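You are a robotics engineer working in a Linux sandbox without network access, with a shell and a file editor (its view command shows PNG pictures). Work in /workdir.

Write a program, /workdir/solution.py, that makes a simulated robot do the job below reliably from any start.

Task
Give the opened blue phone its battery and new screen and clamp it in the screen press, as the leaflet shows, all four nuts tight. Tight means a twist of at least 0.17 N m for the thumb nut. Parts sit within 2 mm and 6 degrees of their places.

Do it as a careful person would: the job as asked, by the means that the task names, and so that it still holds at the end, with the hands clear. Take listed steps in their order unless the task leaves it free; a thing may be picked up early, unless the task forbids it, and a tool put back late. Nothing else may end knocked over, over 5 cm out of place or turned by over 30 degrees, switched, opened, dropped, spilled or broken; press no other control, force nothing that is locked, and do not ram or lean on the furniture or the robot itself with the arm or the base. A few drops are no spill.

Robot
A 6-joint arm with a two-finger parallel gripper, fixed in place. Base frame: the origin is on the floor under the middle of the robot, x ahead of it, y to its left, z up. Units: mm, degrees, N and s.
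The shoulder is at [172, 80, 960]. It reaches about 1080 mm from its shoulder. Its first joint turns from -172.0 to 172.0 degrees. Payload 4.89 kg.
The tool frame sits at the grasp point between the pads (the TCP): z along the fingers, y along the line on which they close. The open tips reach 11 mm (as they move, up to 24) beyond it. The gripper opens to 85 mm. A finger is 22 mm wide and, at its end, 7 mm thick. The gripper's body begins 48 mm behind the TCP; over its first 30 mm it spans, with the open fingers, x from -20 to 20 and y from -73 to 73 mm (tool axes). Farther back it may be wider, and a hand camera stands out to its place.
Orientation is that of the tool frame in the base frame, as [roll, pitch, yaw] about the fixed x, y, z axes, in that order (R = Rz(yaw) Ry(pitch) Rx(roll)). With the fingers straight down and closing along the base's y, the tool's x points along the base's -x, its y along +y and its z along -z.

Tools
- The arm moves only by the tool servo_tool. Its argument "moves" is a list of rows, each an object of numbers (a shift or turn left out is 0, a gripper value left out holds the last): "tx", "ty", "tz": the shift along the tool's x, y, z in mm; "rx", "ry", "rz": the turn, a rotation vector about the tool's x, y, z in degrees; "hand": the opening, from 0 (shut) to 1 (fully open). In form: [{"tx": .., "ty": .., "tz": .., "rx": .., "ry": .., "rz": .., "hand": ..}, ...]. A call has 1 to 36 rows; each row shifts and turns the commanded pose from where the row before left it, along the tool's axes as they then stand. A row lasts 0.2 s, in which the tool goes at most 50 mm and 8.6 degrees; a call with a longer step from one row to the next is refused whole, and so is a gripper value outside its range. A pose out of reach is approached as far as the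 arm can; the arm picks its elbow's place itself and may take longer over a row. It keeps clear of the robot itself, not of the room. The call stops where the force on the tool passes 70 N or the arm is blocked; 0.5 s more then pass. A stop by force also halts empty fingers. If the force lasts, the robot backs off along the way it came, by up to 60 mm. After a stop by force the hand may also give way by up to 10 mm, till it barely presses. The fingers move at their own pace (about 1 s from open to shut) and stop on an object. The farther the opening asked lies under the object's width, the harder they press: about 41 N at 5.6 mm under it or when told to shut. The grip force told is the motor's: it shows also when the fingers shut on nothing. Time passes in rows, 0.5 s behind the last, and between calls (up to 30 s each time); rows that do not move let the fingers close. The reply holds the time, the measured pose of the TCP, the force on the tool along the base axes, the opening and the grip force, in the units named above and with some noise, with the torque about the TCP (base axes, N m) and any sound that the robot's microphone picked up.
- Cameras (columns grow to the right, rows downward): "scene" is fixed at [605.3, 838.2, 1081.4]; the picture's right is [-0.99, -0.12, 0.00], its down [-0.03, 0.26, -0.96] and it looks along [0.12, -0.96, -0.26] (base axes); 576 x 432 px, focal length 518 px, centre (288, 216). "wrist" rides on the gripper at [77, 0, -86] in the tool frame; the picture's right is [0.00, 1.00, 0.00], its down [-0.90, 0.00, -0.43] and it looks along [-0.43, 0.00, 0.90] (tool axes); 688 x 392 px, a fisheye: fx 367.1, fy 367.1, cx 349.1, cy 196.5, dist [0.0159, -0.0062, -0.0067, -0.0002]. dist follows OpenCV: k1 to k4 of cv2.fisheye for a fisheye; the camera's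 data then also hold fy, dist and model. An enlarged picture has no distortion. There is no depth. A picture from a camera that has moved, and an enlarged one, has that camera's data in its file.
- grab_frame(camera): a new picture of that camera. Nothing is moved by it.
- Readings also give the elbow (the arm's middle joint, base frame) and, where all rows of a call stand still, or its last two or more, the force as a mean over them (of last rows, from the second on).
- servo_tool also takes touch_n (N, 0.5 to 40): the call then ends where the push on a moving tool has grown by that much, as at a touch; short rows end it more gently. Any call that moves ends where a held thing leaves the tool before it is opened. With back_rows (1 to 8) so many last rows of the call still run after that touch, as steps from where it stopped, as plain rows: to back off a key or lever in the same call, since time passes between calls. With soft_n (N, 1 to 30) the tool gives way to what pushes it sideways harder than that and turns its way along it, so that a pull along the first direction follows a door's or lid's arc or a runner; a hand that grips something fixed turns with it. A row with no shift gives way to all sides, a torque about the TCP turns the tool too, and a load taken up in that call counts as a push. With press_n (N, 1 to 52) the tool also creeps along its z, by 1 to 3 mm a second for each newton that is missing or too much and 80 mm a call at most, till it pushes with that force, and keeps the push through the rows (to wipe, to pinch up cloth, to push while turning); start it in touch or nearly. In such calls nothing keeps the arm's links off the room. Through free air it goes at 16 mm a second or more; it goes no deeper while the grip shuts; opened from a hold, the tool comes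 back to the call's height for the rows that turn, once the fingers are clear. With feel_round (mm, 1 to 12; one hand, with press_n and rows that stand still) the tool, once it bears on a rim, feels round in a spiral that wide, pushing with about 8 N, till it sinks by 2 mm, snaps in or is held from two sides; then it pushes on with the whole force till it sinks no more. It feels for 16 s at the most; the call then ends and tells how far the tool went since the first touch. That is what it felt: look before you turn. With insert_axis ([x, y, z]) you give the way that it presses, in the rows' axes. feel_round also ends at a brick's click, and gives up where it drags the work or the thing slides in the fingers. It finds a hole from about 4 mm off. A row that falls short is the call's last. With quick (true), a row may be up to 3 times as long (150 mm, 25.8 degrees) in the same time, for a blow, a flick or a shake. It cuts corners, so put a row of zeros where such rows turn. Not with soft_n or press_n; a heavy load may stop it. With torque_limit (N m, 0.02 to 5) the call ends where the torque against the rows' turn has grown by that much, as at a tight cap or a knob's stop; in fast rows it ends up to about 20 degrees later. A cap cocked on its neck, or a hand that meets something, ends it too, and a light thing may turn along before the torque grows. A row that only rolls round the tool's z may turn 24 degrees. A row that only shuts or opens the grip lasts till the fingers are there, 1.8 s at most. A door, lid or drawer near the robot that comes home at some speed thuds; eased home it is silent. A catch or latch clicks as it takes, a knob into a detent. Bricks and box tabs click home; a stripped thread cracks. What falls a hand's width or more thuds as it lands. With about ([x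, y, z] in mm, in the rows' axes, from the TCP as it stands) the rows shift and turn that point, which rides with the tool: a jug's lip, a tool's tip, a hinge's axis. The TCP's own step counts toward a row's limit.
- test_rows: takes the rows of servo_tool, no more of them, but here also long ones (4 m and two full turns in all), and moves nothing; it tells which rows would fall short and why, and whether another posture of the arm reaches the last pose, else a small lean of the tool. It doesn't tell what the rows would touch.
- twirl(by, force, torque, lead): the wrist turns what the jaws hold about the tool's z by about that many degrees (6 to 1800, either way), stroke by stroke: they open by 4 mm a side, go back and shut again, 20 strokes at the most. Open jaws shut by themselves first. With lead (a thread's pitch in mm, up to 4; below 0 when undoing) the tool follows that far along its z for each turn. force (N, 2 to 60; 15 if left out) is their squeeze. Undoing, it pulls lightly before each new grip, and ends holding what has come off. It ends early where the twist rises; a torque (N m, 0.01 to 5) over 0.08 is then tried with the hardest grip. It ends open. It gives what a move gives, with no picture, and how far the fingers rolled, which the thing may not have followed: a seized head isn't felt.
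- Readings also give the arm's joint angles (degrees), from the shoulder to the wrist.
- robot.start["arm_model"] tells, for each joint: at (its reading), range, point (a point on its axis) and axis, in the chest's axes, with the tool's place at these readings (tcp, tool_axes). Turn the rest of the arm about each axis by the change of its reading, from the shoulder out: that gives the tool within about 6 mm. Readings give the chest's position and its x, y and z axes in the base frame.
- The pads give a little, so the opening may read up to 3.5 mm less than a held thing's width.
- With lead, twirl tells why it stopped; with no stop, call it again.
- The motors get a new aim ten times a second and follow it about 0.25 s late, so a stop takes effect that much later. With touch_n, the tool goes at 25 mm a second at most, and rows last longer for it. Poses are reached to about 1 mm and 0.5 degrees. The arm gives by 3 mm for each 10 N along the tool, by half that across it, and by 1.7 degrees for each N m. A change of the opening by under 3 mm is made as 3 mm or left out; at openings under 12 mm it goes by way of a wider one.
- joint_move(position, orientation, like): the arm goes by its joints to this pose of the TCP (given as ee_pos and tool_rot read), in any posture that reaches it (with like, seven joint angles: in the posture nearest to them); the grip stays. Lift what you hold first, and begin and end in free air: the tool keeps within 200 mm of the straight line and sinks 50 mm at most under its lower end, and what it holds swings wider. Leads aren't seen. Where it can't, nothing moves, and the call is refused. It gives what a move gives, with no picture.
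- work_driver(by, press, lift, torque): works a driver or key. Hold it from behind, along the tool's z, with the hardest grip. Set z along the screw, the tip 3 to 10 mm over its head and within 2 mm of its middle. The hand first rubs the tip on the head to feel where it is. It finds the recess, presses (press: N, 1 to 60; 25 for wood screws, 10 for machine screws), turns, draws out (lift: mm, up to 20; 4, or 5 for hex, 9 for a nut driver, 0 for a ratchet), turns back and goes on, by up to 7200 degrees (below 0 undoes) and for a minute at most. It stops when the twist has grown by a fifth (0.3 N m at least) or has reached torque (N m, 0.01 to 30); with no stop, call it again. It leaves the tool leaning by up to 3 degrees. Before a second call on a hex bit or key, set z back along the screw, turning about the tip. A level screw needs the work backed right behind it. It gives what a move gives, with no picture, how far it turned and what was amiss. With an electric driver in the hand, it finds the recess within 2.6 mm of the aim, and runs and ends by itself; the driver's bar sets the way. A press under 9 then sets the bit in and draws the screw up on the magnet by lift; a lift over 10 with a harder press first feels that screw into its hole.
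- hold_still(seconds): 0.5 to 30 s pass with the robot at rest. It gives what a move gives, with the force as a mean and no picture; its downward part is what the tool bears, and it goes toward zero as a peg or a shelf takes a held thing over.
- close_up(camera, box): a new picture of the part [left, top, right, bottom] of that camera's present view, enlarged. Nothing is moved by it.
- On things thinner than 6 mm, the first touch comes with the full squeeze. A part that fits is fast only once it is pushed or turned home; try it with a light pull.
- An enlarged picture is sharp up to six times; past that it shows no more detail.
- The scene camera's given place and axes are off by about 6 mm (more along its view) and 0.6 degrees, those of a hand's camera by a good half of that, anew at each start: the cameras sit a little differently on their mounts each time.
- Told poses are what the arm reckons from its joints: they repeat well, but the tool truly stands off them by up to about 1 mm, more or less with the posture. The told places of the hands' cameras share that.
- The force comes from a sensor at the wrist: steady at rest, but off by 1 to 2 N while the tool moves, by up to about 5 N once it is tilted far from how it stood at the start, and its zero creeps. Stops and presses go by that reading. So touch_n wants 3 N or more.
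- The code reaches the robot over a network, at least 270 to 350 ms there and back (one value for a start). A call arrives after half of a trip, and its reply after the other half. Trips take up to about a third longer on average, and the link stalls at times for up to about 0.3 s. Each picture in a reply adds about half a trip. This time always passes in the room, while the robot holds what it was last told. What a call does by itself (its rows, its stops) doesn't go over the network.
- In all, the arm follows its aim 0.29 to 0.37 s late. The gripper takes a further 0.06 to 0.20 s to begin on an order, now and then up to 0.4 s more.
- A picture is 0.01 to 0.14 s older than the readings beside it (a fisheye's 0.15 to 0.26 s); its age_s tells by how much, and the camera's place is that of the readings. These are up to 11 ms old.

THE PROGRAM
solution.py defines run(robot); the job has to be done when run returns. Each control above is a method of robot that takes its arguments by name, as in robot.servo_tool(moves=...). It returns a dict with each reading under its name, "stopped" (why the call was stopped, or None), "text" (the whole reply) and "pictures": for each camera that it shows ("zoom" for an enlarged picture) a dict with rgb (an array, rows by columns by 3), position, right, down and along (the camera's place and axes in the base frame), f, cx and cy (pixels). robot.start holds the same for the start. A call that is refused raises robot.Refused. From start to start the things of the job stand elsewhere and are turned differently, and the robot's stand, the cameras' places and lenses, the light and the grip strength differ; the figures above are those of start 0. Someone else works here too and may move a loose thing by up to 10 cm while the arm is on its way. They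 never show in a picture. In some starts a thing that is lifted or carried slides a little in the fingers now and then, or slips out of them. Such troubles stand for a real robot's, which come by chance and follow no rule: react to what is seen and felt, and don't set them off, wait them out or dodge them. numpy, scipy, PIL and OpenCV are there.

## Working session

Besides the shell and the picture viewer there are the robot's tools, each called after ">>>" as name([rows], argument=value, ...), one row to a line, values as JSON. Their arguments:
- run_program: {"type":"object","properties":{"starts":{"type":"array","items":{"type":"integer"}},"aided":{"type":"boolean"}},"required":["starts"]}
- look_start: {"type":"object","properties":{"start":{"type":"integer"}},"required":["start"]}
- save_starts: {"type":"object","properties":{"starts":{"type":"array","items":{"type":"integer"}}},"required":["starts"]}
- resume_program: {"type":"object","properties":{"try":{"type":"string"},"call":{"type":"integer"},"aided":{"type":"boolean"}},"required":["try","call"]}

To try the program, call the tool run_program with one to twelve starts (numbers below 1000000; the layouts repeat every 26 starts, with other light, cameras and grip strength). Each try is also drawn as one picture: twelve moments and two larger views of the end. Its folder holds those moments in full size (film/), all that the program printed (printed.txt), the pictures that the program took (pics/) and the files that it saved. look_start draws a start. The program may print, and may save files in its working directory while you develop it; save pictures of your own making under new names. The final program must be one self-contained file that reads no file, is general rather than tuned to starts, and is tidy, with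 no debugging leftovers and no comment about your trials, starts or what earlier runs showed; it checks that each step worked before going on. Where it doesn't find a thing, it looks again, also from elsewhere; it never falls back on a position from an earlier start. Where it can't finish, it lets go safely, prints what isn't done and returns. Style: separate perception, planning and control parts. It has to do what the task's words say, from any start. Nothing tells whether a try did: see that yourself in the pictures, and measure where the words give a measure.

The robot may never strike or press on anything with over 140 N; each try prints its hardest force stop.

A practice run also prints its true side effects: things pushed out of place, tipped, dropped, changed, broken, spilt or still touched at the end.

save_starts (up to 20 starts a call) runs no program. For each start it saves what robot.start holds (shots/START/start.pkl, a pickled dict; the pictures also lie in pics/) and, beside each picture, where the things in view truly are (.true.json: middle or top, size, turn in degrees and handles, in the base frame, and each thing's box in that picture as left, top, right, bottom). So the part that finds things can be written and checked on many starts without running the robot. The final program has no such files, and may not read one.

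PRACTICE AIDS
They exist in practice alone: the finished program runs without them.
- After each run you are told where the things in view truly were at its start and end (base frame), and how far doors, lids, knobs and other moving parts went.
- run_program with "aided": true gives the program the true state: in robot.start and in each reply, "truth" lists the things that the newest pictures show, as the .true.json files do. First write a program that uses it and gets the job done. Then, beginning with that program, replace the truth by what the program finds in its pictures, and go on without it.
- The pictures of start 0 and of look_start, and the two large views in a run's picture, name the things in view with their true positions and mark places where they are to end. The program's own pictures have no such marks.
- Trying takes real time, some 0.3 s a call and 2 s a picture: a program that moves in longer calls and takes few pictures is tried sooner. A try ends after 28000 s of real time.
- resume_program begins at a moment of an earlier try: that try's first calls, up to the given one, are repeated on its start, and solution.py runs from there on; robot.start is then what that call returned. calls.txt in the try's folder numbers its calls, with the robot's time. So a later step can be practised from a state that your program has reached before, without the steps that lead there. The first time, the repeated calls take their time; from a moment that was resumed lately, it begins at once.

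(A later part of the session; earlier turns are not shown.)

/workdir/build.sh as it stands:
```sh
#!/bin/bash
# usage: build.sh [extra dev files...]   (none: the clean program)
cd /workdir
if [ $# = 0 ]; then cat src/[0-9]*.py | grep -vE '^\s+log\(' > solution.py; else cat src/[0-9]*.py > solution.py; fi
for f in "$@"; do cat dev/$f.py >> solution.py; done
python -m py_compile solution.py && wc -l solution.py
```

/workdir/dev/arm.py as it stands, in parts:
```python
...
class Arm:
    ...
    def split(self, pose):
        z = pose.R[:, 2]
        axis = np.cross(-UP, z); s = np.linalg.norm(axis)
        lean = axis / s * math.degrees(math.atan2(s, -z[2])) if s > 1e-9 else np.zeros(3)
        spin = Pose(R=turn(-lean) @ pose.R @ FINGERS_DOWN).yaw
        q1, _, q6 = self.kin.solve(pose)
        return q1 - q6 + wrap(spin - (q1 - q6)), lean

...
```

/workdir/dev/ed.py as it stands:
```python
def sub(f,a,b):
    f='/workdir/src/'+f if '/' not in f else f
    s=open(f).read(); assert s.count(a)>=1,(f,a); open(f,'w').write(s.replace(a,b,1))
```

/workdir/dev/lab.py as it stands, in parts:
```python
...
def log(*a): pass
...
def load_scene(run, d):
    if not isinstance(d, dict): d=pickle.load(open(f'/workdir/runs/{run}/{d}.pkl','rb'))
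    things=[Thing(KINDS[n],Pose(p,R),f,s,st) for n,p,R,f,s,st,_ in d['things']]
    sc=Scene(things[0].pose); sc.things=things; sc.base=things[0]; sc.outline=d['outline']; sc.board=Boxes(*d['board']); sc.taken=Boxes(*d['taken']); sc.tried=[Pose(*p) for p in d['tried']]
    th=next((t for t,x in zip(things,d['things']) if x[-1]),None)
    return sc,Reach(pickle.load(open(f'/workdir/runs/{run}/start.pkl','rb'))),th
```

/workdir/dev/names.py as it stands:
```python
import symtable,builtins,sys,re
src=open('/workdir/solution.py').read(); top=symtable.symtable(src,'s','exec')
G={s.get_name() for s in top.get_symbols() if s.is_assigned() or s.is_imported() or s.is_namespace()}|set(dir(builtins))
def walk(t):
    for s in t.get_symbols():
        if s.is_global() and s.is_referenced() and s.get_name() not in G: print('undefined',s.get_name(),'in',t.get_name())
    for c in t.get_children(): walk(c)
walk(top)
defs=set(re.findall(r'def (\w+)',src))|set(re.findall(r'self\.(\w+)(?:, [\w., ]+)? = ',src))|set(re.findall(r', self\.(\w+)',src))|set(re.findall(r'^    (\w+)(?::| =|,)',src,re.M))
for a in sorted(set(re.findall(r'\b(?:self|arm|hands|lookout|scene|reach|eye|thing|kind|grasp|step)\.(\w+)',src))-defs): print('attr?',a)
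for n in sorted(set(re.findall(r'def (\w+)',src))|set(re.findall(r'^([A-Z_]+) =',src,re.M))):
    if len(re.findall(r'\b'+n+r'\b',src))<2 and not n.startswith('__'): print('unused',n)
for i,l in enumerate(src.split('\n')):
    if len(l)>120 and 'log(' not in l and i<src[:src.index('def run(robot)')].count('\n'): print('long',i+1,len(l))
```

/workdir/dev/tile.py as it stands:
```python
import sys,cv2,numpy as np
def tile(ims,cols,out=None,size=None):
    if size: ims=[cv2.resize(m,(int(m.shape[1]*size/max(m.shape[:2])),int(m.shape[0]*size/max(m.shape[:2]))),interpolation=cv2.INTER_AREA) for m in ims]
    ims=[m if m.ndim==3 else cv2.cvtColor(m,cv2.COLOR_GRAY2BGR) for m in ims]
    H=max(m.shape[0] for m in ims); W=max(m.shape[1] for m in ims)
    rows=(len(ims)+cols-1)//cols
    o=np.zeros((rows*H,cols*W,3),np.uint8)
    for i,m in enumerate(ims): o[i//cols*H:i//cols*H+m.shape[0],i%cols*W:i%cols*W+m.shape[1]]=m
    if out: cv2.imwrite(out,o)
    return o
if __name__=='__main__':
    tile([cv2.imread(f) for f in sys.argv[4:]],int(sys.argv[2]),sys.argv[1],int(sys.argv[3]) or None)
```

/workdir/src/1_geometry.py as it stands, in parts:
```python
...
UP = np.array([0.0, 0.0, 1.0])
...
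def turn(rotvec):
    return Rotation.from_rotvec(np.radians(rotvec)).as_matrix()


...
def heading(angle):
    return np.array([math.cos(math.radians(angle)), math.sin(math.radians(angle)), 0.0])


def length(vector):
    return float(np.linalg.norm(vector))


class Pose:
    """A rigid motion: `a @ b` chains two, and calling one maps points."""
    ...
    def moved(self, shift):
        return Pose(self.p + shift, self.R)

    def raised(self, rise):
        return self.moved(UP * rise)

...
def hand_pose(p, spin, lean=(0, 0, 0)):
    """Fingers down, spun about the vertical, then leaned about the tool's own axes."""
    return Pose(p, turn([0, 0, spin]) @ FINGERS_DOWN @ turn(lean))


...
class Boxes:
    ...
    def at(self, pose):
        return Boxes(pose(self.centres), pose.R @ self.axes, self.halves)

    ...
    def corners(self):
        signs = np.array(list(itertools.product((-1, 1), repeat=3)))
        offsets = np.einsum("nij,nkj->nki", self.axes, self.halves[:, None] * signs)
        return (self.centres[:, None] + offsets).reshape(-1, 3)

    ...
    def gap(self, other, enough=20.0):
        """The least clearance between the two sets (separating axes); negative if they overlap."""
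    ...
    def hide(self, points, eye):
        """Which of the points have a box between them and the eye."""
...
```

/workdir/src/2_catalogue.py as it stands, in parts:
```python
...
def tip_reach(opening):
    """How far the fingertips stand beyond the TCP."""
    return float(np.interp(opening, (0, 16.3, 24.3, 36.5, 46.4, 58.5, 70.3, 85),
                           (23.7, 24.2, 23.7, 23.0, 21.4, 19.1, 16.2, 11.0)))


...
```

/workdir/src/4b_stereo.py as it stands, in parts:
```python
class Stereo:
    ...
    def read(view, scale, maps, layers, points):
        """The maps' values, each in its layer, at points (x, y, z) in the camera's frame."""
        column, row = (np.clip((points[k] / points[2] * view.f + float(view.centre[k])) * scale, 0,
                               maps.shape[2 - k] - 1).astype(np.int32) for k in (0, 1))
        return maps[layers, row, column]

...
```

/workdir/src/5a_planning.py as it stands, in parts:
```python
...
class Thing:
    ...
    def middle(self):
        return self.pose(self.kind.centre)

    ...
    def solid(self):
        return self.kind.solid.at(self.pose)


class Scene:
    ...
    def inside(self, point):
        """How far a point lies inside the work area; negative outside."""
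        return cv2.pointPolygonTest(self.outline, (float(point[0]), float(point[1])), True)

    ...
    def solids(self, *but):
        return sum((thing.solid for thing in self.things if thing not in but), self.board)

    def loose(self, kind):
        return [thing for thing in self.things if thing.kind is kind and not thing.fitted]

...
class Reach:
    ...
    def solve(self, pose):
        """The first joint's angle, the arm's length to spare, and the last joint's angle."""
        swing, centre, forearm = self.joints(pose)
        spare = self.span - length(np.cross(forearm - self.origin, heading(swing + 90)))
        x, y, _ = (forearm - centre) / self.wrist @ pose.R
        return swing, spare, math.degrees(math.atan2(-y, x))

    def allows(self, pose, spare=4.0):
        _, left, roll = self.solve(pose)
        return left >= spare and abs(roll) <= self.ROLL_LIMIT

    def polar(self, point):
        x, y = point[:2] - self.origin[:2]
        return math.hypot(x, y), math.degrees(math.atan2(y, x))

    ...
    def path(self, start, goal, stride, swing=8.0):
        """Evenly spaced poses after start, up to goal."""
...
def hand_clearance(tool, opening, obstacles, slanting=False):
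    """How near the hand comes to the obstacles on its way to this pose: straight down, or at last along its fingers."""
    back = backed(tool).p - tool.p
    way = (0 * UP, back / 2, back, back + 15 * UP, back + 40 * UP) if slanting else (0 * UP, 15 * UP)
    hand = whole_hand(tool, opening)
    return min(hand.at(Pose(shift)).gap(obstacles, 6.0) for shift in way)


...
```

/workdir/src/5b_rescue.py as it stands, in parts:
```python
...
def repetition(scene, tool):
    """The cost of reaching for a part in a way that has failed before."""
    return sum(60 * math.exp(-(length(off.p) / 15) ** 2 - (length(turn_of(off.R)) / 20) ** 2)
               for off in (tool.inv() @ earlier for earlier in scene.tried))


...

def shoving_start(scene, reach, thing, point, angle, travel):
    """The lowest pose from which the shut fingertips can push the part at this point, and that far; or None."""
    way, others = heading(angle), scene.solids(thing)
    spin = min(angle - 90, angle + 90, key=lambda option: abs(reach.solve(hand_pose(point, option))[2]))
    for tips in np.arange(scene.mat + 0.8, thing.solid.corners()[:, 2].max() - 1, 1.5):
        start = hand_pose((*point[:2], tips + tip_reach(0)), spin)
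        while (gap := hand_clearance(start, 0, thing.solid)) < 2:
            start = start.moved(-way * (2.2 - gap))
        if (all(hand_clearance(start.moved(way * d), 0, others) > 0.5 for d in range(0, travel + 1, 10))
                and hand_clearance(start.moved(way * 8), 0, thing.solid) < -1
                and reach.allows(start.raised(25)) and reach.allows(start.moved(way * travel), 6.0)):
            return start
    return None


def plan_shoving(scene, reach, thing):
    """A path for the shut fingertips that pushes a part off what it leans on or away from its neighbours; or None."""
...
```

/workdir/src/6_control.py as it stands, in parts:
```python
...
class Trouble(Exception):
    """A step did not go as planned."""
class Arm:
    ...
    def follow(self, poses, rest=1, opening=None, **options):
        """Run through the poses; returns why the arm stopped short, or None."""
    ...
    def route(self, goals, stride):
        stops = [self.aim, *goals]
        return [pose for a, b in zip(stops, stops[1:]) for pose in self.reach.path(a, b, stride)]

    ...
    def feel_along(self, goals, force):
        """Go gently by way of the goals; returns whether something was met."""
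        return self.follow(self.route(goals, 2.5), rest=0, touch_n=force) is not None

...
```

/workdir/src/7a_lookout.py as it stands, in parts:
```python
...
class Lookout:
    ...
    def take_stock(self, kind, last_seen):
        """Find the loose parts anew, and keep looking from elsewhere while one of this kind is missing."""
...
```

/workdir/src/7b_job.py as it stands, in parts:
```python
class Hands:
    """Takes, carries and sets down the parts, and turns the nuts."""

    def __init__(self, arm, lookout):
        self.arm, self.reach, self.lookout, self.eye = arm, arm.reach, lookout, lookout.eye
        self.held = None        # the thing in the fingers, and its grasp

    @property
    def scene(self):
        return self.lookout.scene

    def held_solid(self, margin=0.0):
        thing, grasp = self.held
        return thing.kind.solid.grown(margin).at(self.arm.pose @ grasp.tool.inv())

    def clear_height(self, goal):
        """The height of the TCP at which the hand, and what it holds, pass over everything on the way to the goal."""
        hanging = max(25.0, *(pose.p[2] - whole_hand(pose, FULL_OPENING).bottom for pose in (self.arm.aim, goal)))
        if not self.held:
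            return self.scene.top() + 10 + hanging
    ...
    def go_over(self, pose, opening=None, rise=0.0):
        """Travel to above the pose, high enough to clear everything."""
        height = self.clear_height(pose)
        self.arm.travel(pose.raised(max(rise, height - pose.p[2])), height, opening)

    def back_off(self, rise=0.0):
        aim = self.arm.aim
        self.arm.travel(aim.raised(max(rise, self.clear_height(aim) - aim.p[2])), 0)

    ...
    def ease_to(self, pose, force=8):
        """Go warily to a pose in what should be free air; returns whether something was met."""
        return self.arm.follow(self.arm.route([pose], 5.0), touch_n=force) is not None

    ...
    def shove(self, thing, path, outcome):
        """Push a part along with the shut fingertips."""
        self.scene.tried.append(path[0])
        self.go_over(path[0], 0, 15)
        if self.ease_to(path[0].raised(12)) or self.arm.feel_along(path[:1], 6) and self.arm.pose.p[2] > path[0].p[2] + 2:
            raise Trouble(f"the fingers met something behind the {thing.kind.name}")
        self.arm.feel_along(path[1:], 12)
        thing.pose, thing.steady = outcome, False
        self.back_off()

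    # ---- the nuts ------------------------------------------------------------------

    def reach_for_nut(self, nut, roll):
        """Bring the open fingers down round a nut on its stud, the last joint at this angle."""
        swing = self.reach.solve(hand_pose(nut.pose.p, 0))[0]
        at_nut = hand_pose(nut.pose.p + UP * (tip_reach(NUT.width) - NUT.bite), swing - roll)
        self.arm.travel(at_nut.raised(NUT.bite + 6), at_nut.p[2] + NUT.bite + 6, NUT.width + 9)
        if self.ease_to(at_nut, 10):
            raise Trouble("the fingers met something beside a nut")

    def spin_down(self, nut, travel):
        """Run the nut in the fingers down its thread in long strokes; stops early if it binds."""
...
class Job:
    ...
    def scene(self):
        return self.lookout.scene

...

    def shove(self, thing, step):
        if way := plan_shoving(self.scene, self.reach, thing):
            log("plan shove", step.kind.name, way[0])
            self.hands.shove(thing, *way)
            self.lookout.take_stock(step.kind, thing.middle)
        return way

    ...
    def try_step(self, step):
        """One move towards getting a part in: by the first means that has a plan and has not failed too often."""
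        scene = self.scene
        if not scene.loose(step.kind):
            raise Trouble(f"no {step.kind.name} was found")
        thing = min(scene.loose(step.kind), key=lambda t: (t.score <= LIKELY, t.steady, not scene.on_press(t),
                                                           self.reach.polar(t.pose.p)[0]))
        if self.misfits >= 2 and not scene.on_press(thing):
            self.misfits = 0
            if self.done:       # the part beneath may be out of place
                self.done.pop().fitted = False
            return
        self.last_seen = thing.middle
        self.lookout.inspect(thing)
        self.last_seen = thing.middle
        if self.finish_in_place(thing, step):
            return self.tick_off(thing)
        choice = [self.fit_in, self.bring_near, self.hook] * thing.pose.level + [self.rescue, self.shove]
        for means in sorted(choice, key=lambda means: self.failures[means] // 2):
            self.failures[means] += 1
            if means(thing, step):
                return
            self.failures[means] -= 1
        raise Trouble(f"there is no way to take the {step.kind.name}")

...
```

>>> resume_program(try="026_start18", call=386, aided=true)

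```text
start 18: the program ran to its end; ended at 1073 s after 30 calls; force stops 0; side effects: none; picture: runs/027_start18/film.png
truly, at the start (base frame, mm): press base middle [900.0, -112.0, 775.0], turned -89.0 degrees; end stop middle [951.0, -233.0, 757.0], turned 17.0 degrees; end stop middle [1006.0, -379.0, 757.0], turned 118.0 degrees; thick pad middle [947.0, 34.0, 746.0], turned -92.0 degrees; top pad middle [703.0, -47.0, 746.0], turned -167.0 degrees; opened phone middle [916.0, 114.0, 746.0], turned -87.0 degrees; flat battery middle [759.0, 185.0, 756.0], turned -87.0 degrees; new screen middle [763.0, 100.0, 755.0], turned -87.0 degrees; press plate middle [980.0, 223.0, 746.0], turned 126.0 degrees; clamp bar middle [826.0, -348.0, 747.0], turned 92.0 degrees; clamp bar middle [695.0, -296.0, 747.0], turned -128.0 degrees; thumb nut middle [825.0, -9.0, 749.0], turned 111.0 degrees; thumb nut middle [768.0, -277.0, 749.0], turned 66.0 degrees; thumb nut middle [1046.0, -34.0, 749.0], turned 2.0 degrees; thumb nut middle [983.0, -298.0, 749.0], turned 98.0 degrees
truly, at the end (base frame, mm): press base middle [900.0, -112.0, 775.0], turned -89.0 degrees; end stop middle [835.0, -113.0, 771.0], turned 91.0 degrees; end stop middle [965.0, -110.0, 771.0], turned -89.0 degrees; thick pad middle [900.0, -112.0, 760.0], turned -89.0 degrees; top pad middle [900.0, -112.0, 777.0], turned -89.0 degrees; opened phone middle [900.0, -112.0, 768.0], turned -89.0 degrees; press plate middle [954.0, 33.0, 746.0], turned -86.0 degrees; clamp bar middle [826.0, -348.0, 747.0], turned 92.0 degrees; clamp bar middle [695.0, -296.0, 747.0], turned -128.0 degrees; thumb nut middle [825.0, -9.0, 749.0], turned 111.0 degrees; thumb nut middle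 [768.0, -277.0, 749.0], turned 66.0 degrees; thumb nut middle [1046.0, -34.0, 749.0], turned 2.0 degrees; thumb nut middle [983.0, -298.0, 749.0], turned 98.0 degrees; parts board middle [761.0, 137.0, 748.0], turned -87.0 degrees; leaflet middle [1201.0, -7.0, 875.0], turned -97.0 degrees; burnt heater middle [945.0, 335.0, 780.0], turned -90.0 degrees
[901.0, -19.0, 746.0] None 180
touch [ 0.7  0.1 -0.3] [-0.5  0.5  0.6]
dragged 5 [ 0.1 28.5 -0.4] [-2.3 -2.3  6. ]
[901.0, 6.0, 746.0] None 180
touch [ 0.6  0.1 -0.2] [-1.1  0.7  0.8]
dragged 10 [ 0.9 27.5 -0.3] [-1.  -5.  10.5]
[903.0, 33.0, 746.0] None 180
touch [-0.5 -0.4 -0.4] [-0.8  0.6  1.4]
dragged 6 [29.4 -0.4 -0.3] [-5.4  0.6  7.7]
[925.0, 33.0, 746.0] None 180
touch [ 0.3 -0.3 -0.3] [-0.6  0.7  0.8]
dragged 15 [29.7 -0.6 -0.2] [-8.4  0.1 16. ]
[954.0, 33.0, 746.0] None 180
```

```bash
cd /workdir; python - <<'E'
import sys; sys.path.insert(0,'dev')
from ed import sub
s=open('src/5b_rescue.py').read()
i=s.index('def shoving_start')
s=s[:i]+'''def way_is_free(scene, reach, thing, start, shift, margin):
    """Whether the shut fingertips can come down to this pose, and go on from there past all that is not loose."""
    return (reach.allows(start.raised(25)) and reach.allows(start.moved(shift), 6.0)
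            and hand_clearance(start, 0, scene.solids(thing)) > margin
            and all(hand_clearance(start.moved(shift * t), 0, scene.fixed) > margin for t in np.linspace(0, 1, 8)))


def broadside(reach, point, shift):
    """The spin at which the side of the shut fingers faces this way."""
    angle = math.degrees(math.atan2(shift[1], shift[0]))
    return min(angle - 90, angle + 90, key=lambda spin: abs(reach.solve(hand_pose(point, spin))[2]))


def shoving_starts(scene, reach, thing, shift):
    """Poses, each with a cost and as low as can be, from which the shut fingertips can push the part by the shift."""
    way = shift / length(shift)
    across = np.cross(UP, way)
    for aside in np.array([0, -0.5, 0.5]) * ((thing.solid.corners() - thing.middle) @ across).max():
        point = thing.middle + across * aside
        for tips in np.arange(scene.mat + 0.8, thing.solid.corners()[:, 2].max() - 1, 1.5):
            start = hand_pose((*point[:2], tips + tip_reach(0)), broadside(reach, point, shift))
            while (gap := hand_clearance(start, 0, thing.solid)) < 2:
                start = start.moved(-way * (2.2 - gap))
            if (hand_clearance(start.moved(way * 8), 0, thing.solid) < -1
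                    and way_is_free(scene, reach, thing, start, shift, 0.5)):
                yield abs(aside) / 2, start
                break


def dragging_starts(scene, reach, thing, shift):
    """Poses, each with a cost, at which the shut fingertips can bear on a flat part and draw it along by the shift."""
    kind, up = thing.kind, thing.pose.R[2, 2]
    if kind.height > 10 or abs(up) < 0.97:
        return
    for x, y, twist in itertools.product((0, -0.5, 0.5), (0, -0.7, 0.7), (0, 90)):
        point = thing.pose(kind.centre + kind.halves * [x, y, np.sign(up)])
        start = hand_pose(point + UP * tip_reach(0), broadside(reach, point, turn([0, 0, twist]) @ shift))
        if way_is_free(scene, reach, thing, start.raised(-3), shift, 2.5):
            yield length(point - thing.middle) / 8 + 2 * (point - thing.middle)[2], start


def plan_sliding(scene, reach, thing, starts):
    """How the shut fingertips slide a part off what it leans on, or away from its neighbours.

    Returns their path and the part's pose afterwards; or None.
    """
    others = scene.solids(thing)
    outward = (thing.pose(thing.kind.edges[::3, :3]) - thing.middle) * [1, 1, 0]
    surround = [*thing.middle[:2], scene.mat + 1] + outward * (1 + 10 / (np.linalg.norm(outward, axis=1)[:, None] + 1))
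    least = min(0.0, thing.solid.gap(others)) - 1
    options = []
    for angle in range(0, 360, 15):
        jostles = False
        for travel in range(10, 71, 10):
            shift = heading(angle) * travel
            if thing.solid.at(Pose(shift)).gap(scene.fixed) < least:
                break
            jostles |= thing.solid.at(Pose(shift)).gap(others) < least
            crowding = others.hide(surround + shift, thing.middle + 1e4 * UP).mean()
            remote = max(0.0, 30 - scene.inside(thing.middle + shift), reach.polar(thing.middle + shift)[0] - 860)
            options.append((150 * crowding + 40 * jostles + abs(travel - 40) / 4 + remote, shift))
    best = []
    for cost, shift in sorted(options, key=lambda option: option[0]):
        if best and cost > best[0][0]:
            break
        best += [(cost + extra + repetition(scene, start), start, shift)
                 for extra, start in starts(scene, reach, thing, shift)]
        best.sort(key=lambda option: option[0])
    return next((([start, start.moved(shift)], thing.pose.moved(shift)) for _, start, shift in best), None)
'''
open('src/5b_rescue.py','w').write(s)
sub('src/5a_planning.py','''    def loose(self, kind):''','''    @property
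    def fixed(self):
        return sum((thing.solid for thing in self.fitted), self.board)

    def loose(self, kind):''')
sub('src/7b_job.py','''        thing.pose, thing.steady = outcome, False
        self.back_off()
''','''        thing.pose, thing.steady = outcome, False
        self.back_off()

    def drag(self, thing, path, outcome):
        """Bear lightly on a flat part with the shut fingertips and draw it along."""
        arm = self.arm
        self.scene.tried.append(path[0])
        self.go_over(path[0], 0, 15)
        if self.ease_to(path[0].raised(8)) or not arm.feel_along([path[0].raised(-8)], 4):
            raise Trouble(f"the {thing.kind.name} is not under the fingers")
        arm.follow([arm.aim] * 3 + arm.route([arm.aim.moved(path[1].p - path[0].p)], 5.0), press_n=7)
        arm.aim, thing.pose, thing.steady = arm.pose, outcome, False
        self.back_off()
''')
sub('src/7b_job.py','''    def shove(self, thing, step):
        if way := plan_shoving(self.scene, self.reach, thing):''','''    def drag(self, thing, step):
        if way := plan_sliding(self.scene, self.reach, thing, dragging_starts):
            log("plan drag", step.kind.name, way[0])
            self.hands.drag(thing, *way)
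            self.lookout.take_stock(step.kind, thing.middle)
        return way

    def shove(self, thing, step):
        if way := plan_sliding(self.scene, self.reach, thing, shoving_starts):''')
sub('src/7b_job.py','[self.rescue, self.shove]','[self.rescue, self.drag, self.shove]')
E
cat > /tmp/t1.py <<'E'
exec(open('/workdir/dev/lab.py').read())
import re
for d in sorted(glob.glob('/workdir/runs/026_start*')):
    run=d.split('/')[-1]; L=open(d+'/log.txt').read()
    ns=re.findall(r'planned (\d+) False',L)[:3]
    for n in ns:
        sc,reach,th=load_scene(run,f'plan{int(n):03d}')
        print(run,n,th.kind.name,th.middle.round(),round(th.pose.tilt), 'z',round(th.middle[2]-sc.mat,1))
        for st in (dragging_starts,shoving_starts):
            t0=time.time(); w=plan_sliding(sc,reach,th,st)
            print('    ',st.__name__,w and ((w[0][0].p-th.middle-UP*tip_reach(0)).round(),(w[0][1].p-w[0][0].p).round()),round(time.time()-t0,1))
E
OMP_NUM_THREADS=1 python /tmp/t1.py
```

```text
026_start1 125 new screen [681. -87. 752.] 17 z 9.6
     dragging_starts None 0.2
     shoving_starts (array([-65.,  37.,   0.]), array([ 35., -20.,   0.])) 0.4
026_start12 168 new screen [763.  99. 751.] 17 z 8.9
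     dragging_starts None 0.1
     shoving_starts (array([-70.,  19.,  -4.]), array([ 39., -10.,   0.])) 0.2
026_start12 176 new screen [793.  84. 751.] 16 z 8.4
     dragging_starts None 0.2
     shoving_starts (array([-70.,  19.,  -3.]), array([ 68., -18.,   0.])) 0.2
026_start18 109 press plate [901. -19. 747.] 0 z 4.3
     dragging_starts (array([0., 0., 4.]), array([10., 39.,  0.])) 0.7
     shoving_starts (array([77.,  2., -3.]), array([-39.,  10.,   0.])) 3.5
026_start18 117 press plate [901. -19. 747.] 0 z 4.3
     dragging_starts (array([0., 0., 4.]), array([10., 39.,  0.])) 0.8
     shoving_starts (array([77.,  2., -3.]), array([-39.,  10.,   0.])) 3.3
026_start18 125 press plate [901. -19. 747.] 0 z 4.3
     dragging_starts (array([0., 0., 4.]), array([10., 39.,  0.])) 0.8
     shoving_starts (array([77.,  2., -3.]), array([-39.,  10.,   0.])) 3.3
026_start22 96 new screen [711. 108. 752.] 17 z 9.3
     dragging_starts None 0.1
     shoving_starts (array([-68.,  39.,   3.]), array([ 52., -30.,   0.])) 0.2
026_start22 104 new screen [723.  92. 749.] 9 z 5.8
     dragging_starts (array([ -3., -13.,  -1.]), array([ 68., -18.,   0.])) 0.2
     shoving_starts (array([-67.,  18.,  -0.]), array([ 68., -18.,   0.])) 0.2
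026_start6 155 press plate [862. -45. 747.] 0 z 4.3
     dragging_starts (array([0., 0., 4.]), array([39., 10.,  0.])) 3.2
     shoving_starts (array([77.,  1., -4.]), array([-39.,  10.,   0.])) 3.5
026_start9 121 new screen [769. -11. 753.] 19 z 10.3
     dragging_starts None 0.0
     shoving_starts (array([-38., -65.,  -9.]), array([35., 61.,  0.])) 0.1
026_start9 129 new screen [795.  50. 753.] 19 z 10.2
     dragging_starts None 0.1
     shoving_starts (array([-52., -52.,  -9.]), array([28., 28.,  0.])) 0.2
```

```bash
cd /workdir; ./build.sh debug; python dev/names.py
```

```text
2338 solution.py
undefined self in top
undefined but in top
attr? STRIDE
attr? max
unused _eye_view
long 797 123
long 808 122
long 836 122
long 944 127
long 1288 121
long 1304 123
long 1993 122
```

>>> run_program(starts=[52,53,54,55,56,57,58,59,60,61,62,63])

```text
start 52: the program ran to its end; ended at 1278 s after 655 calls; force stops 0; side effects: none; picture: runs/028_start52/film.png
truly, at the start (base frame, mm): press base middle [818.0, -50.0, 775.0], turned -95.0 degrees; end stop middle [840.0, -169.0, 757.0], turned 169.0 degrees; end stop middle [926.0, -177.0, 757.0], turned -101.0 degrees; thick pad middle [873.0, 68.0, 746.0], turned 86.0 degrees; top pad middle [683.0, 99.0, 746.0], turned -101.0 degrees; opened phone middle [907.0, 158.0, 746.0], turned -94.0 degrees; flat battery middle [682.0, 290.0, 756.0], turned -91.0 degrees; new screen middle [680.0, 204.0, 755.0], turned -91.0 degrees; press plate middle [889.0, 268.0, 746.0], turned -129.0 degrees; clamp bar middle [841.0, -306.0, 747.0], turned -65.0 degrees; clamp bar middle [906.0, -288.0, 747.0], turned 103.0 degrees; thumb nut middle [629.0, -313.0, 749.0], turned 128.0 degrees; thumb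 nut middle [731.0, -285.0, 749.0], turned 32.0 degrees; thumb nut middle [687.0, -125.0, 749.0], turned 155.0 degrees; thumb nut middle [749.0, -213.0, 749.0], turned -145.0 degrees; parts board middle [681.0, 242.0, 748.0], turned -91.0 degrees
truly, at the end (base frame, mm): press base middle [817.0, -50.0, 775.0], turned -95.0 degrees; end stop middle [753.0, -44.0, 771.0], turned 86.0 degrees; end stop middle [882.0, -56.0, 771.0], turned -95.0 degrees; thick pad middle [818.0, -50.0, 760.0], turned 85.0 degrees; top pad middle [818.0, -50.0, 777.0], turned -95.0 degrees; opened phone middle [818.0, -50.0, 768.0], turned -95.0 degrees; press plate middle [818.0, -50.0, 785.0], turned -95.0 degrees; clamp bar middle [849.0, -53.0, 794.0], turned -95.0 degrees; clamp bar middle [786.0, -47.0, 794.0], turned 85.0 degrees; thumb nut middle [789.0, -3.0, 806.0], turned 124.0 degrees; thumb nut middle [782.0, -92.0, 806.0], turned 3.0 degrees; thumb nut middle [846.0, -98.0, 806.0], turned 105.0 degrees; thumb nut middle [853.0, -8.0, 806.0], turned -141.0 degrees; parts board middle [681.0, 242.0, 748.0], turned -91.0 degrees; leaflet middle [1130.0, -10.0, 875.0], turned -90.0 degrees; burnt heater middle [895.0, 385.0, 780.0], turned -90.0 degrees

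start 53: the program ran to its end; ended at 1268 s after 599 calls; force stops 0; side effects: none; picture: runs/028_start53/film.png
truly, at the start (base frame, mm): press base middle [746.0, -206.0, 775.0], turned -83.0 degrees; end stop middle [728.0, -538.0, 757.0], turned -69.0 degrees; end stop middle [720.0, -359.0, 757.0], turned 74.0 degrees; thick pad middle [762.0, -80.0, 746.0], turned -87.0 degrees; top pad middle [560.0, -65.0, 746.0], turned -94.0 degrees; opened phone middle [755.0, 22.0, 746.0], turned -89.0 degrees; flat battery middle [590.0, 140.0, 756.0], turned -85.0 degrees; new screen middle [598.0, 55.0, 755.0], turned -85.0 degrees; press plate middle [802.0, 116.0, 746.0], turned -105.0 degrees; clamp bar middle [634.0, -543.0, 747.0], turned 24.0 degrees; clamp bar middle [821.0, -444.0, 747.0], turned -168.0 degrees; thumb nut middle [660.0, -56.0, 749.0], turned 136.0 degrees; thumb nut middle [597.0, -415.0, 749.0], turned -61.0 degrees; thumb nut middle [550.0, -298.0, 749.0], turned -88.0 degrees; thumb nut middle [529.0, -351.0, 749.0], turned -53.0 degrees; parts board middle [595.0, 92.0, 748.0], turned -85.0 degrees
truly, at the end (base frame, mm): press base middle [746.0, -206.0, 775.0], turned -83.0 degrees; end stop middle [811.0, -198.0, 771.0], turned -83.0 degrees; end stop middle [682.0, -214.0, 771.0], turned 97.0 degrees; thick pad middle [747.0, -205.0, 760.0], turned -83.0 degrees; top pad middle [747.0, -206.0, 777.0], turned -83.0 degrees; opened phone middle [746.0, -206.0, 768.0], turned -83.0 degrees; press plate middle [746.0, -206.0, 785.0], turned -83.0 degrees; clamp bar middle [777.0, -202.0, 794.0], turned -83.0 degrees; clamp bar middle [714.0, -210.0, 794.0], turned 97.0 degrees; thumb nut middle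 [772.0, -157.0, 806.0], turned 107.0 degrees; thumb nut middle [720.0, -254.0, 806.0], turned -87.0 degrees; thumb nut middle [783.0, -246.0, 806.0], turned -117.0 degrees; thumb nut middle [709.0, -165.0, 806.0], turned -53.0 degrees; leaflet middle [1005.0, -127.0, 875.0], turned -86.0 degrees; parts board middle [595.0, 92.0, 748.0], turned -85.0 degrees; burnt heater middle [795.0, 235.0, 780.0], turned -90.0 degrees

start 54: the program ran to its end; ended at 1520 s after 739 calls; force stops 0; side effects: none; picture: runs/028_start54/film.png
truly, at the start (base frame, mm): press base middle [783.0, -90.0, 775.0], turned -89.0 degrees; end stop middle [852.0, -385.0, 757.0], turned -170.0 degrees; end stop middle [1050.0, -275.0, 757.0], turned -102.0 degrees; thick pad middle [847.0, 59.0, 746.0], turned -97.0 degrees; top pad middle [617.0, -120.0, 746.0], turned -13.0 degrees; opened phone middle [826.0, 160.0, 746.0], turned -89.0 degrees; flat battery middle [644.0, 290.0, 756.0], turned -89.0 degrees; new screen middle [645.0, 204.0, 755.0], turned -89.0 degrees; press plate middle [857.0, 270.0, 746.0], turned 127.0 degrees; clamp bar middle [706.0, -264.0, 747.0], turned 80.0 degrees; clamp bar middle [954.0, -291.0, 747.0], turned 169.0 degrees; thumb nut middle [576.0, -217.0, 749.0], turned -24.0 degrees; thumb nut middle [864.0, -312.0, 749.0], turned 80.0 degrees; thumb nut middle [690.0, 91.0, 749.0], turned -93.0 degrees; thumb nut middle [811.0, -210.0, 749.0], turned -62.0 degrees
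truly, at the end (base frame, mm): press base middle [782.0, -90.0, 775.0], turned -89.0 degrees; end stop middle [718.0, -91.0, 771.0], turned 91.0 degrees; end stop middle [848.0, -89.0, 771.0], turned -89.0 degrees; thick pad middle [783.0, -90.0, 760.0], turned -89.0 degrees; top pad middle [783.0, -90.0, 777.0], turned 91.0 degrees; opened phone middle [783.0, -90.0, 768.0], turned -89.0 degrees; press plate middle [782.0, -90.0, 785.0], turned 91.0 degrees; clamp bar middle [814.0, -90.0, 794.0], turned 91.0 degrees; clamp bar middle [750.0, -91.0, 794.0], turned 91.0 degrees; thumb nut middle [815.0, -135.0, 806.0], turned -60.0 degrees; thumb nut middle [751.0, -136.0, 806.0], turned 22.0 degrees; thumb nut middle [750.0, -46.0, 806.0], turned -142.0 degrees; thumb nut middle [814.0, -45.0, 806.0], turned -113.0 degrees; leaflet middle [1091.0, 31.0, 875.0], turned -84.0 degrees; parts board middle [645.0, 242.0, 748.0], turned -89.0 degrees

start 55: the program ran to its end; ended at 1614 s after 807 calls; force stops 0; side effects: none; picture: runs/028_start55/film.png
truly, at the start (base frame, mm): press base middle [819.0, 96.0, 775.0], turned -78.0 degrees; end stop middle [640.0, 100.0, 757.0], turned -11.0 degrees; end stop middle [803.0, -184.0, 757.0], turned 115.0 degrees; thick pad middle [815.0, 223.0, 746.0], turned -90.0 degrees; top pad middle [629.0, 182.0, 746.0], turned -87.0 degrees; opened phone middle [815.0, 303.0, 746.0], turned 95.0 degrees; flat battery middle [653.0, 430.0, 756.0], turned -90.0 degrees; new screen middle [653.0, 344.0, 755.0], turned -90.0 degrees; press plate middle [827.0, 437.0, 746.0], turned 75.0 degrees; clamp bar middle [645.0, 29.0, 747.0], turned -26.0 degrees; clamp bar middle [886.0, -54.0, 747.0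], turned -11.0 degrees; thumb nut middle [769.0, -72.0, 749.0], turned 129.0 degrees; thumb nut middle [899.0, -127.0, 749.0], turned 124.0 degrees; thumb nut middle [699.0, -99.0, 749.0], turned 143.0 degrees; thumb nut middle [910.0, -204.0, 749.0], turned -25.0 degrees; parts board middle [653.0, 382.0, 748.0], turned -90.0 degrees
truly, at the end (base frame, mm): press base middle [819.0, 96.0, 775.0], turned -79.0 degrees; end stop middle [756.0, 83.0, 771.0], turned 101.0 degrees; end stop middle [883.0, 109.0, 771.0], turned -79.0 degrees; thick pad middle [820.0, 96.0, 760.0], turned -79.0 degrees; top pad middle [820.0, 96.0, 777.0], turned -79.0 degrees; opened phone middle [819.0, 96.0, 768.0], turned -78.0 degrees; press plate middle [819.0, 96.0, 785.0], turned 101.0 degrees; clamp bar middle [850.0, 103.0, 794.0], turned -79.0 degrees; clamp bar middle [788.0, 90.0, 794.0], turned -79.0 degrees; thumb nut middle [779.0, 134.0, 806.0], turned 96.0 degrees; thumb nut middle [842.0, 147.0, 806.0], turned 88.0 degrees; thumb nut middle [860.0, 59.0, 806.0], turned 116.0 degrees; thumb nut middle [797.0, 46.0, 806.0], turned -50.0 degrees; leaflet middle [1111.0, 26.0, 875.0], turned -94.0 degrees; parts board middle [653.0, 382.0, 748.0], turned -90.0 degrees

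start 56: the program ran to its end; ended at 2279 s after 1230 calls; force stops 0; side effects: none; picture: runs/028_start56/film.png
truly, at the start (base frame, mm): press base middle [656.0, -58.0, 775.0], turned 80.0 degrees; end stop middle [820.0, -43.0, 757.0], turned 96.0 degrees; end stop middle [548.0, -192.0, 757.0], turned 78.0 degrees; thick pad middle [836.0, 71.0, 746.0], turned -94.0 degrees; top pad middle [573.0, 71.0, 746.0], turned -88.0 degrees; opened phone middle [840.0, 170.0, 746.0], turned 81.0 degrees; flat battery middle [625.0, 261.0, 756.0], turned -72.0 degrees; new screen middle [651.0, 179.0, 755.0], turned -72.0 degrees; press plate middle [927.0, 269.0, 746.0], turned 76.0 degrees; clamp bar middle [617.0, -257.0, 747.0], turned -113.0 degrees; clamp bar middle [540.0, -312.0, 747.0], turned 80.0 degrees; thumb nut middle [772.0, -174.0, 749.0], turned 154.0 degrees; thumb nut middle [782.0, -315.0, 749.0], turned 129.0 degrees; thumb nut middle [701.0, -266.0, 749.0], turned 8.0 degrees; thumb nut middle [508.0, -106.0, 749.0], turned -169.0 degrees; zoom lens middle [590.0, -554.0, 789.0], turned -90.0 degrees
truly, at the end (base frame, mm): press base middle [656.0, -58.0, 775.0], turned 80.0 degrees; end stop middle [592.0, -46.0, 771.0], turned 79.0 degrees; end stop middle [720.0, -69.0, 771.0], turned -100.0 degrees; thick pad middle [656.0, -58.0, 760.0], turned -100.0 degrees; top pad middle [656.0, -58.0, 777.0], turned -100.0 degrees; opened phone middle [656.0, -58.0, 768.0], turned 80.0 degrees; press plate middle [656.0, -58.0, 785.0], turned 80.0 degrees; clamp bar middle [686.0, -63.0, 794.0], turned -100.0 degrees; clamp bar middle [624.0, -52.0, 794.0], turned 79.0 degrees; thumb nut middle [679.0, -108.0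, 806.0], turned 100.0 degrees; thumb nut middle [616.0, -96.0, 806.0], turned 101.0 degrees; thumb nut middle [632.0, -8.0, 806.0], turned -11.0 degrees; thumb nut middle [695.0, -19.0, 806.0], turned 174.0 degrees; parts board middle [640.0, 215.0, 748.0], turned -72.0 degrees; leaflet middle [1076.0, -74.0, 875.0], turned -84.0 degrees; burnt heater middle [795.0, 385.0, 780.0], turned -90.0 degrees

start 57: the program ran to its end; ended at 1277 s after 610 calls; force stops 0; side effects: none; picture: runs/028_start57/film.png
truly, at the start (base frame, mm): press base middle [816.0, -100.0, 775.0], turned -91.0 degrees; end stop middle [622.0, -301.0, 757.0], turned 54.0 degrees; end stop middle [819.0, -435.0, 757.0], turned -16.0 degrees; thick pad middle [876.0, 21.0, 746.0], turned -83.0 degrees; top pad middle [627.0, -75.0, 746.0], turned -9.0 degrees; opened phone middle [835.0, 122.0, 746.0], turned -84.0 degrees; flat battery middle [640.0, 217.0, 756.0], turned -76.0 degrees; new screen middle [660.0, 134.0, 755.0], turned -76.0 degrees; press plate middle [903.0, 226.0, 746.0], turned -105.0 degrees; clamp bar middle [650.0, -202.0, 747.0], turned -33.0 degrees; clamp bar middle [919.0, -415.0, 747.0], turned -65.0 degrees; thumb nut middle [825.0, -303.0, 749.0], turned -138.0 degrees; thumb nut middle [700.0, -272.0, 749.0], turned -35.0 degrees; thumb nut middle [820.0, -232.0, 749.0], turned 47.0 degrees; thumb nut middle [824.0, -360.0, 749.0], turned 148.0 degrees; parts board middle [651.0, 171.0, 748.0], turned -76.0 degrees
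truly, at the end (base frame, mm): press base middle [816.0, -100.0, 775.0], turned -91.0 degrees; end stop middle [751.0, -99.0, 771.0], turned 89.0 degrees; end stop middle [881.0, -101.0, 771.0], turned -91.0 degrees; thick pad middle [816.0, -100.0, 760.0], turned -91.0 degrees; top pad middle [816.0, -100.0, 777.0], turned 89.0 degrees; opened phone middle [816.0, -100.0, 768.0], turned -91.0 degrees; press plate middle [816.0, -100.0, 785.0], turned -91.0 degrees; clamp bar middle [848.0, -101.0, 794.0], turned -91.0 degrees; clamp bar middle [784.0, -100.0, 794.0], turned -91.0 degrees; thumb nut middle [849.0, -56.0, 806.0], turned -154.0 degrees; thumb nut middle [847.0, -146.0, 806.0], turned -72.0 degrees; thumb nut middle [785.0, -54.0, 806.0], turned 3.0 degrees; thumb nut middle [783.0, -144.0, 806.0], turned 114.0 degrees; parts board middle [651.0, 171.0, 748.0], turned -76.0 degrees; leaflet middle [1109.0, -92.0, 875.0], turned -100.0 degrees; burnt heater middle [845.0, 335.0, 780.0], turned -90.0 degrees

start 58: the program ran to its end; ended at 1637 s after 715 calls; force stops 0; side effects: none; picture: runs/028_start58/film.png
truly, at the start (base frame, mm): press base middle [851.0, -138.0, 775.0], turned 89.0 degrees; end stop middle [820.0, -363.0, 757.0], turned -95.0 degrees; end stop middle [906.0, -278.0, 757.0], turned -72.0 degrees; thick pad middle [959.0, -10.0, 746.0], turned 117.0 degrees; top pad middle [803.0, 12.0, 746.0], turned -80.0 degrees; opened phone middle [960.0, 104.0, 746.0], turned -78.0 degrees; flat battery middle [747.0, 212.0, 756.0], turned -82.0 degrees; new screen middle [760.0, 127.0, 755.0], turned -82.0 degrees; press plate middle [934.0, 223.0, 746.0], turned 127.0 degrees; clamp bar middle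 [986.0, -217.0, 747.0], turned 87.0 degrees; clamp bar middle [1017.0, -434.0, 747.0], turned 71.0 degrees; thumb nut middle [883.0, -348.0, 749.0], turned -73.0 degrees; thumb nut middle [693.0, -207.0, 749.0], turned 69.0 degrees; thumb nut middle [731.0, -366.0, 749.0], turned 68.0 degrees; thumb nut middle [883.0, -424.0, 749.0], turned -141.0 degrees; air nozzle middle [880.0, 500.0, 930.0], turned -90.0 degrees
truly, at the end (base frame, mm): press base middle [851.0, -138.0, 775.0], turned 90.0 degrees; end stop middle [916.0, -139.0, 771.0], turned -91.0 degrees; end stop middle [786.0, -137.0, 771.0], turned 90.0 degrees; thick pad middle [851.0, -138.0, 760.0], turned 89.0 degrees; top pad middle [852.0, -138.0, 777.0], turned -91.0 degrees; opened phone middle [850.0, -138.0, 768.0], turned 89.0 degrees; press plate middle [851.0, -138.0, 785.0], turned 89.0 degrees; clamp bar middle [819.0, -138.0, 794.0], turned -91.0 degrees; clamp bar middle [883.0, -138.0, 794.0], turned 89.0 degrees; thumb nut middle [883.0, -93.0, 806.0], turned -75.0 degrees; thumb nut middle [882.0, -183.0, 806.0], turned 29.0 degrees; thumb nut middle [818.0, -183.0, 806.0], turned 59.0 degrees; thumb nut middle [819.0, -93.0, 806.0], turned 89.0 degrees; parts board middle [754.0, 164.0, 748.0], turned -82.0 degrees; leaflet middle [1184.0, -95.0, 875.0], turned -90.0 degrees

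start 59: the program ran to its end; ended at 1684 s after 750 calls; force stops 0; side effects: none; picture: runs/028_start59/film.png
truly, at the start (base frame, mm): press base middle [552.0, -548.0, 775.0], turned -136.0 degrees; end stop middle [663.0, -640.0, 757.0], turned 176.0 degrees; end stop middle [375.0, -839.0, 757.0], turned -47.0 degrees; thick pad middle [674.0, -497.0, 746.0], turned -145.0 degrees; top pad middle [547.0, -378.0, 746.0], turned -134.0 degrees; opened phone middle [765.0, -436.0, 746.0], turned -136.0 degrees; flat battery middle [683.0, -226.0, 756.0], turned -119.0 degrees; new screen middle [642.0, -301.0, 755.0], turned -119.0 degrees; press plate middle [848.0, -372.0, 746.0], turned -150.0 degrees; clamp bar middle [396.0, -443.0, 747.0], turned 7.0 degrees; clamp bar middle [306.0, -557.0, 747.0], turned -145.0 degrees; thumb nut middle [402.0, -642.0, 749.0], turned 162.0 degrees; thumb nut middle [551.0, -707.0, 749.0], turned -101.0 degrees; thumb nut middle [358.0, -716.0, 749.0], turned -80.0 degrees; thumb nut middle [467.0, -684.0, 749.0], turned 34.0 degrees; parts board middle [660.0, -268.0, 748.0], turned -119.0 degrees
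truly, at the end (base frame, mm): press base middle [552.0, -548.0, 775.0], turned -136.0 degrees; end stop middle [507.0, -502.0, 771.0], turned 44.0 degrees; end stop middle [597.0, -595.0, 771.0], turned -136.0 degrees; thick pad middle [552.0, -549.0, 760.0], turned -136.0 degrees; top pad middle [551.0, -548.0, 777.0], turned -136.0 degrees; opened phone middle [552.0, -548.0, 768.0], turned -136.0 degrees; press plate middle [551.0, -548.0, 785.0], turned -136.0 degrees; clamp bar middle [573.0, -571.0, 794.0], turned -136.0 degrees; clamp bar middle [530.0, -526.0, 794.0], turned -136.0 degrees; thumb nut middle [542.0, -602.0, 806.0], turned 147.0 degrees; thumb nut middle [498.0, -556.0, 806.0], turned -114.0 degrees; thumb nut middle [562.0, -494.0, 806.0], turned -111.0 degrees; thumb nut middle [607.0, -540.0, 806.0], turned -8.0 degrees; parts board middle [660.0, -268.0, 748.0], turned -118.0 degrees; leaflet middle [833.0, -740.0, 875.0], turned -125.0 degrees

start 60: the program ran to its end; ended at 1626 s after 749 calls; force stops 0; side effects: none; picture: runs/028_start60/film.png
truly, at the start (base frame, mm): press base middle [876.0, -162.0, 775.0], turned -95.0 degrees; end stop middle [698.0, -254.0, 757.0], turned 147.0 degrees; end stop middle [713.0, -383.0, 757.0], turned -106.0 degrees; thick pad middle [966.0, -33.0, 746.0], turned 102.0 degrees; top pad middle [696.0, -32.0, 746.0], turned -95.0 degrees; opened phone middle [930.0, 63.0, 746.0], turned -90.0 degrees; flat battery middle [753.0, 160.0, 756.0], turned -85.0 degrees; new screen middle [759.0, 74.0, 755.0], turned -85.0 degrees; press plate middle [968.0, 142.0, 746.0], turned -88.0 degrees; clamp bar middle [873.0, -314.0, 747.0], turned -102.0 degrees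; clamp bar middle [960.0, -360.0, 747.0], turned 68.0 degrees; thumb nut middle [797.0, -496.0, 748.0], turned -173.0 degrees; thumb nut middle [781.0, -268.0, 749.0], turned -131.0 degrees; thumb nut middle [714.0, -179.0, 749.0], turned 40.0 degrees; thumb nut middle [883.0, -406.0, 749.0], turned -91.0 degrees; parts board middle [756.0, 112.0, 748.0], turned -85.0 degrees
truly, at the end (base frame, mm): press base middle [876.0, -162.0, 775.0], turned -95.0 degrees; end stop middle [811.0, -157.0, 771.0], turned 85.0 degrees; end stop middle [941.0, -168.0, 771.0], turned -95.0 degrees; thick pad middle [876.0, -163.0, 760.0], turned 85.0 degrees; top pad middle [876.0, -163.0, 777.0], turned -95.0 degrees; opened phone middle [876.0, -163.0, 768.0], turned -95.0 degrees; press plate middle [876.0, -162.0, 785.0], turned -94.0 degrees; clamp bar middle [908.0, -165.0, 794.0], turned -95.0 degrees; clamp bar middle [844.0, -160.0, 794.0], turned -95.0 degrees; thumb nut middle [911.0, -120.0, 806.0], turned -114.0 degrees; thumb nut middle [847.0, -115.0, 806.0], turned -140.0 degrees; thumb nut middle [904.0, -210.0, 806.0], turned -4.0 degrees; thumb nut middle [840.0, -205.0, 806.0], turned -102.0 degrees; leaflet middle [1182.0, -148.0, 875.0], turned -84.0 degrees; parts board middle [757.0, 112.0, 748.0], turned -85.0 degrees; burnt heater middle [945.0, 285.0, 780.0], turned -90.0 degrees

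start 61: the program ran to its end; ended at 1286 s after 622 calls; force stops 0; side effects: none; picture: runs/028_start61/film.png
truly, at the start (base frame, mm): press base middle [853.0, -95.0, 775.0], turned 3.0 degrees; end stop middle [856.0, -346.0, 757.0], turned -40.0 degrees; end stop middle [976.0, -230.0, 757.0], turned 47.0 degrees; thick pad middle [882.0, 69.0, 746.0], turned -86.0 degrees; top pad middle [665.0, -117.0, 746.0], turned 4.0 degrees; opened phone middle [869.0, 158.0, 746.0], turned -96.0 degrees; flat battery middle [683.0, 162.0, 756.0], turned -86.0 degrees; new screen middle [689.0, 76.0, 755.0], turned -86.0 degrees; press plate middle [945.0, 270.0, 746.0], turned -180.0 degrees; clamp bar middle [659.0, -352.0, 747.0], turned 14.0 degrees; clamp bar middle [759.0, -362.0, 747.0], turned 72.0 degrees; thumb nut middle [795.0, -238.0, 749.0], turned -112.0 degrees; thumb nut middle [658.0, -223.0, 749.0], turned -175.0 degrees; thumb nut middle [972.0, -111.0, 749.0], turned -141.0 degrees; thumb nut middle [939.0, -310.0, 749.0], turned 27.0 degrees
truly, at the end (base frame, mm): press base middle [853.0, -95.0, 775.0], turned 3.0 degrees; end stop middle [857.0, -160.0, 771.0], turned -177.0 degrees; end stop middle [850.0, -29.0, 771.0], turned 3.0 degrees; thick pad middle [854.0, -95.0, 760.0], turned -177.0 degrees; top pad middle [854.0, -95.0, 777.0], turned 3.0 degrees; opened phone middle [854.0, -95.0, 768.0], turned 3.0 degrees; press plate middle [854.0, -94.0, 785.0], turned 3.0 degrees; clamp bar middle [852.0, -62.0, 794.0], turned 3.0 degrees; clamp bar middle [855.0, -126.0, 794.0], turned -177.0 degrees; thumb nut middle [810.0, -129.0, 806.0], turned -148.0 degrees; thumb nut middle [896.0, -60.0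, 806.0], turned -177.0 degrees; thumb nut middle [807.0, -65.0, 806.0], turned -178.0 degrees; thumb nut middle [900.0, -124.0, 806.0], turned -2.0 degrees; parts board middle [687.0, 114.0, 748.0], turned -86.0 degrees; leaflet middle [1154.0, 47.0, 875.0], turned -89.0 degrees; lens arm middle [856.0, -528.0, 753.0], turned -90.0 degrees

start 62: the program ran to its end; ended at 1436 s after 646 calls; force stops 0; side effects: none; picture: runs/028_start62/film.png
truly, at the start (base frame, mm): press base middle [865.0, -84.0, 775.0], turned -81.0 degrees; end stop middle [647.0, -224.0, 757.0], turned 46.0 degrees; end stop middle [944.0, -326.0, 757.0], turned 50.0 degrees; thick pad middle [886.0, 52.0, 746.0], turned 92.0 degrees; top pad middle [666.0, 55.0, 746.0], turned -63.0 degrees; opened phone middle [913.0, 155.0, 746.0], turned -86.0 degrees; flat battery middle [709.0, 294.0, 756.0], turned -101.0 degrees; new screen middle [693.0, 210.0, 755.0], turned -101.0 degrees; press plate middle [932.0, 272.0, 746.0], turned -118.0 degrees; clamp bar middle [762.0, -244.0, 747.0], turned 164.0 degrees; clamp bar middle [790.0, -334.0, 747.0], turned 6.0 degrees; thumb nut middle [798.0, 123.0, 749.0], turned -105.0 degrees; thumb nut middle [789.0, 65.0, 749.0], turned 2.0 degrees; thumb nut middle [665.0, -76.0, 749.0], turned -151.0 degrees; thumb nut middle [960.0, -195.0, 749.0], turned 56.0 degrees
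truly, at the end (base frame, mm): press base middle [865.0, -84.0, 775.0], turned -80.0 degrees; end stop middle [801.0, -95.0, 771.0], turned 100.0 degrees; end stop middle [929.0, -74.0, 771.0], turned -80.0 degrees; thick pad middle [865.0, -84.0, 760.0], turned 99.0 degrees; top pad middle [866.0, -84.0, 777.0], turned -81.0 degrees; opened phone middle [865.0, -85.0, 768.0], turned -81.0 degrees; press plate middle [865.0, -84.0, 785.0], turned -80.0 degrees; clamp bar middle [896.0, -79.0, 794.0], turned 100.0 degrees; clamp bar middle [834.0, -90.0, 794.0], turned -81.0 degrees; thumb nut middle [889.0, -34.0, 806.0], turned -169.0 degrees; thumb nut middle [826.0, -45.0, 806.0], turned -59.0 degrees; thumb nut middle [904.0, -123.0, 806.0], turned -177.0 degrees; thumb nut middle [841.0, -134.0, 806.0], turned 34.0 degrees; leaflet middle [1146.0, -127.0, 875.0], turned -103.0 degrees

start 63: the program ran to its end; ended at 1461 s after 686 calls; force stops 0; side effects: none; picture: runs/028_start63/film.png
truly, at the start (base frame, mm): press base middle [838.0, -201.0, 775.0], turned -90.0 degrees; end stop middle [1033.0, -382.0, 757.0], turned 89.0 degrees; end stop middle [818.0, -394.0, 757.0], turned -7.0 degrees; thick pad middle [978.0, -88.0, 746.0], turned -89.0 degrees; top pad middle [781.0, -81.0, 746.0], turned -91.0 degrees; opened phone middle [938.0, 8.0, 746.0], turned 82.0 degrees; flat battery middle [733.0, 111.0, 756.0], turned -76.0 degrees; new screen middle [753.0, 27.0, 755.0], turned -76.0 degrees; press plate middle [996.0, 96.0, 746.0], turned 89.0 degrees; clamp bar middle [797.0, -529.0, 747.0], turned 98.0 degrees; clamp bar middle [703.0, -339.0, 747.0], turned -82.0 degrees; thumb nut middle [926.0, -324.0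, 749.0], turned -51.0 degrees; thumb nut middle [736.0, -447.0, 749.0], turned 127.0 degrees; thumb nut middle [778.0, -319.0, 749.0], turned -42.0 degrees; thumb nut middle [1034.0, -207.0, 749.0], turned -77.0 degrees; parts board middle [744.0, 64.0, 748.0], turned -76.0 degrees
truly, at the end (base frame, mm): press base middle [838.0, -201.0, 775.0], turned -90.0 degrees; end stop middle [903.0, -201.0, 771.0], turned -90.0 degrees; end stop middle [773.0, -201.0, 771.0], turned 90.0 degrees; thick pad middle [839.0, -201.0, 760.0], turned -90.0 degrees; top pad middle [838.0, -202.0, 777.0], turned -90.0 degrees; opened phone middle [838.0, -201.0, 768.0], turned -90.0 degrees; press plate middle [837.0, -202.0, 785.0], turned 90.0 degrees; clamp bar middle [806.0, -202.0, 794.0], turned 90.0 degrees; clamp bar middle [870.0, -202.0, 794.0], turned -90.0 degrees; thumb nut middle [870.0, -156.0, 806.0], turned -88.0 degrees; thumb nut middle [806.0, -156.0, 806.0], turned 115.0 degrees; thumb nut middle [870.0, -246.0, 806.0], turned -78.0 degrees; thumb nut middle [806.0, -246.0, 806.0], turned -118.0 degrees; parts board middle [744.0, 64.0, 748.0], turned -76.0 degrees; leaflet middle [1186.0, -204.0, 875.0], turned -89.0 degrees; burnt heater middle [945.0, 235.0, 780.0], turned -90.0 degrees
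```

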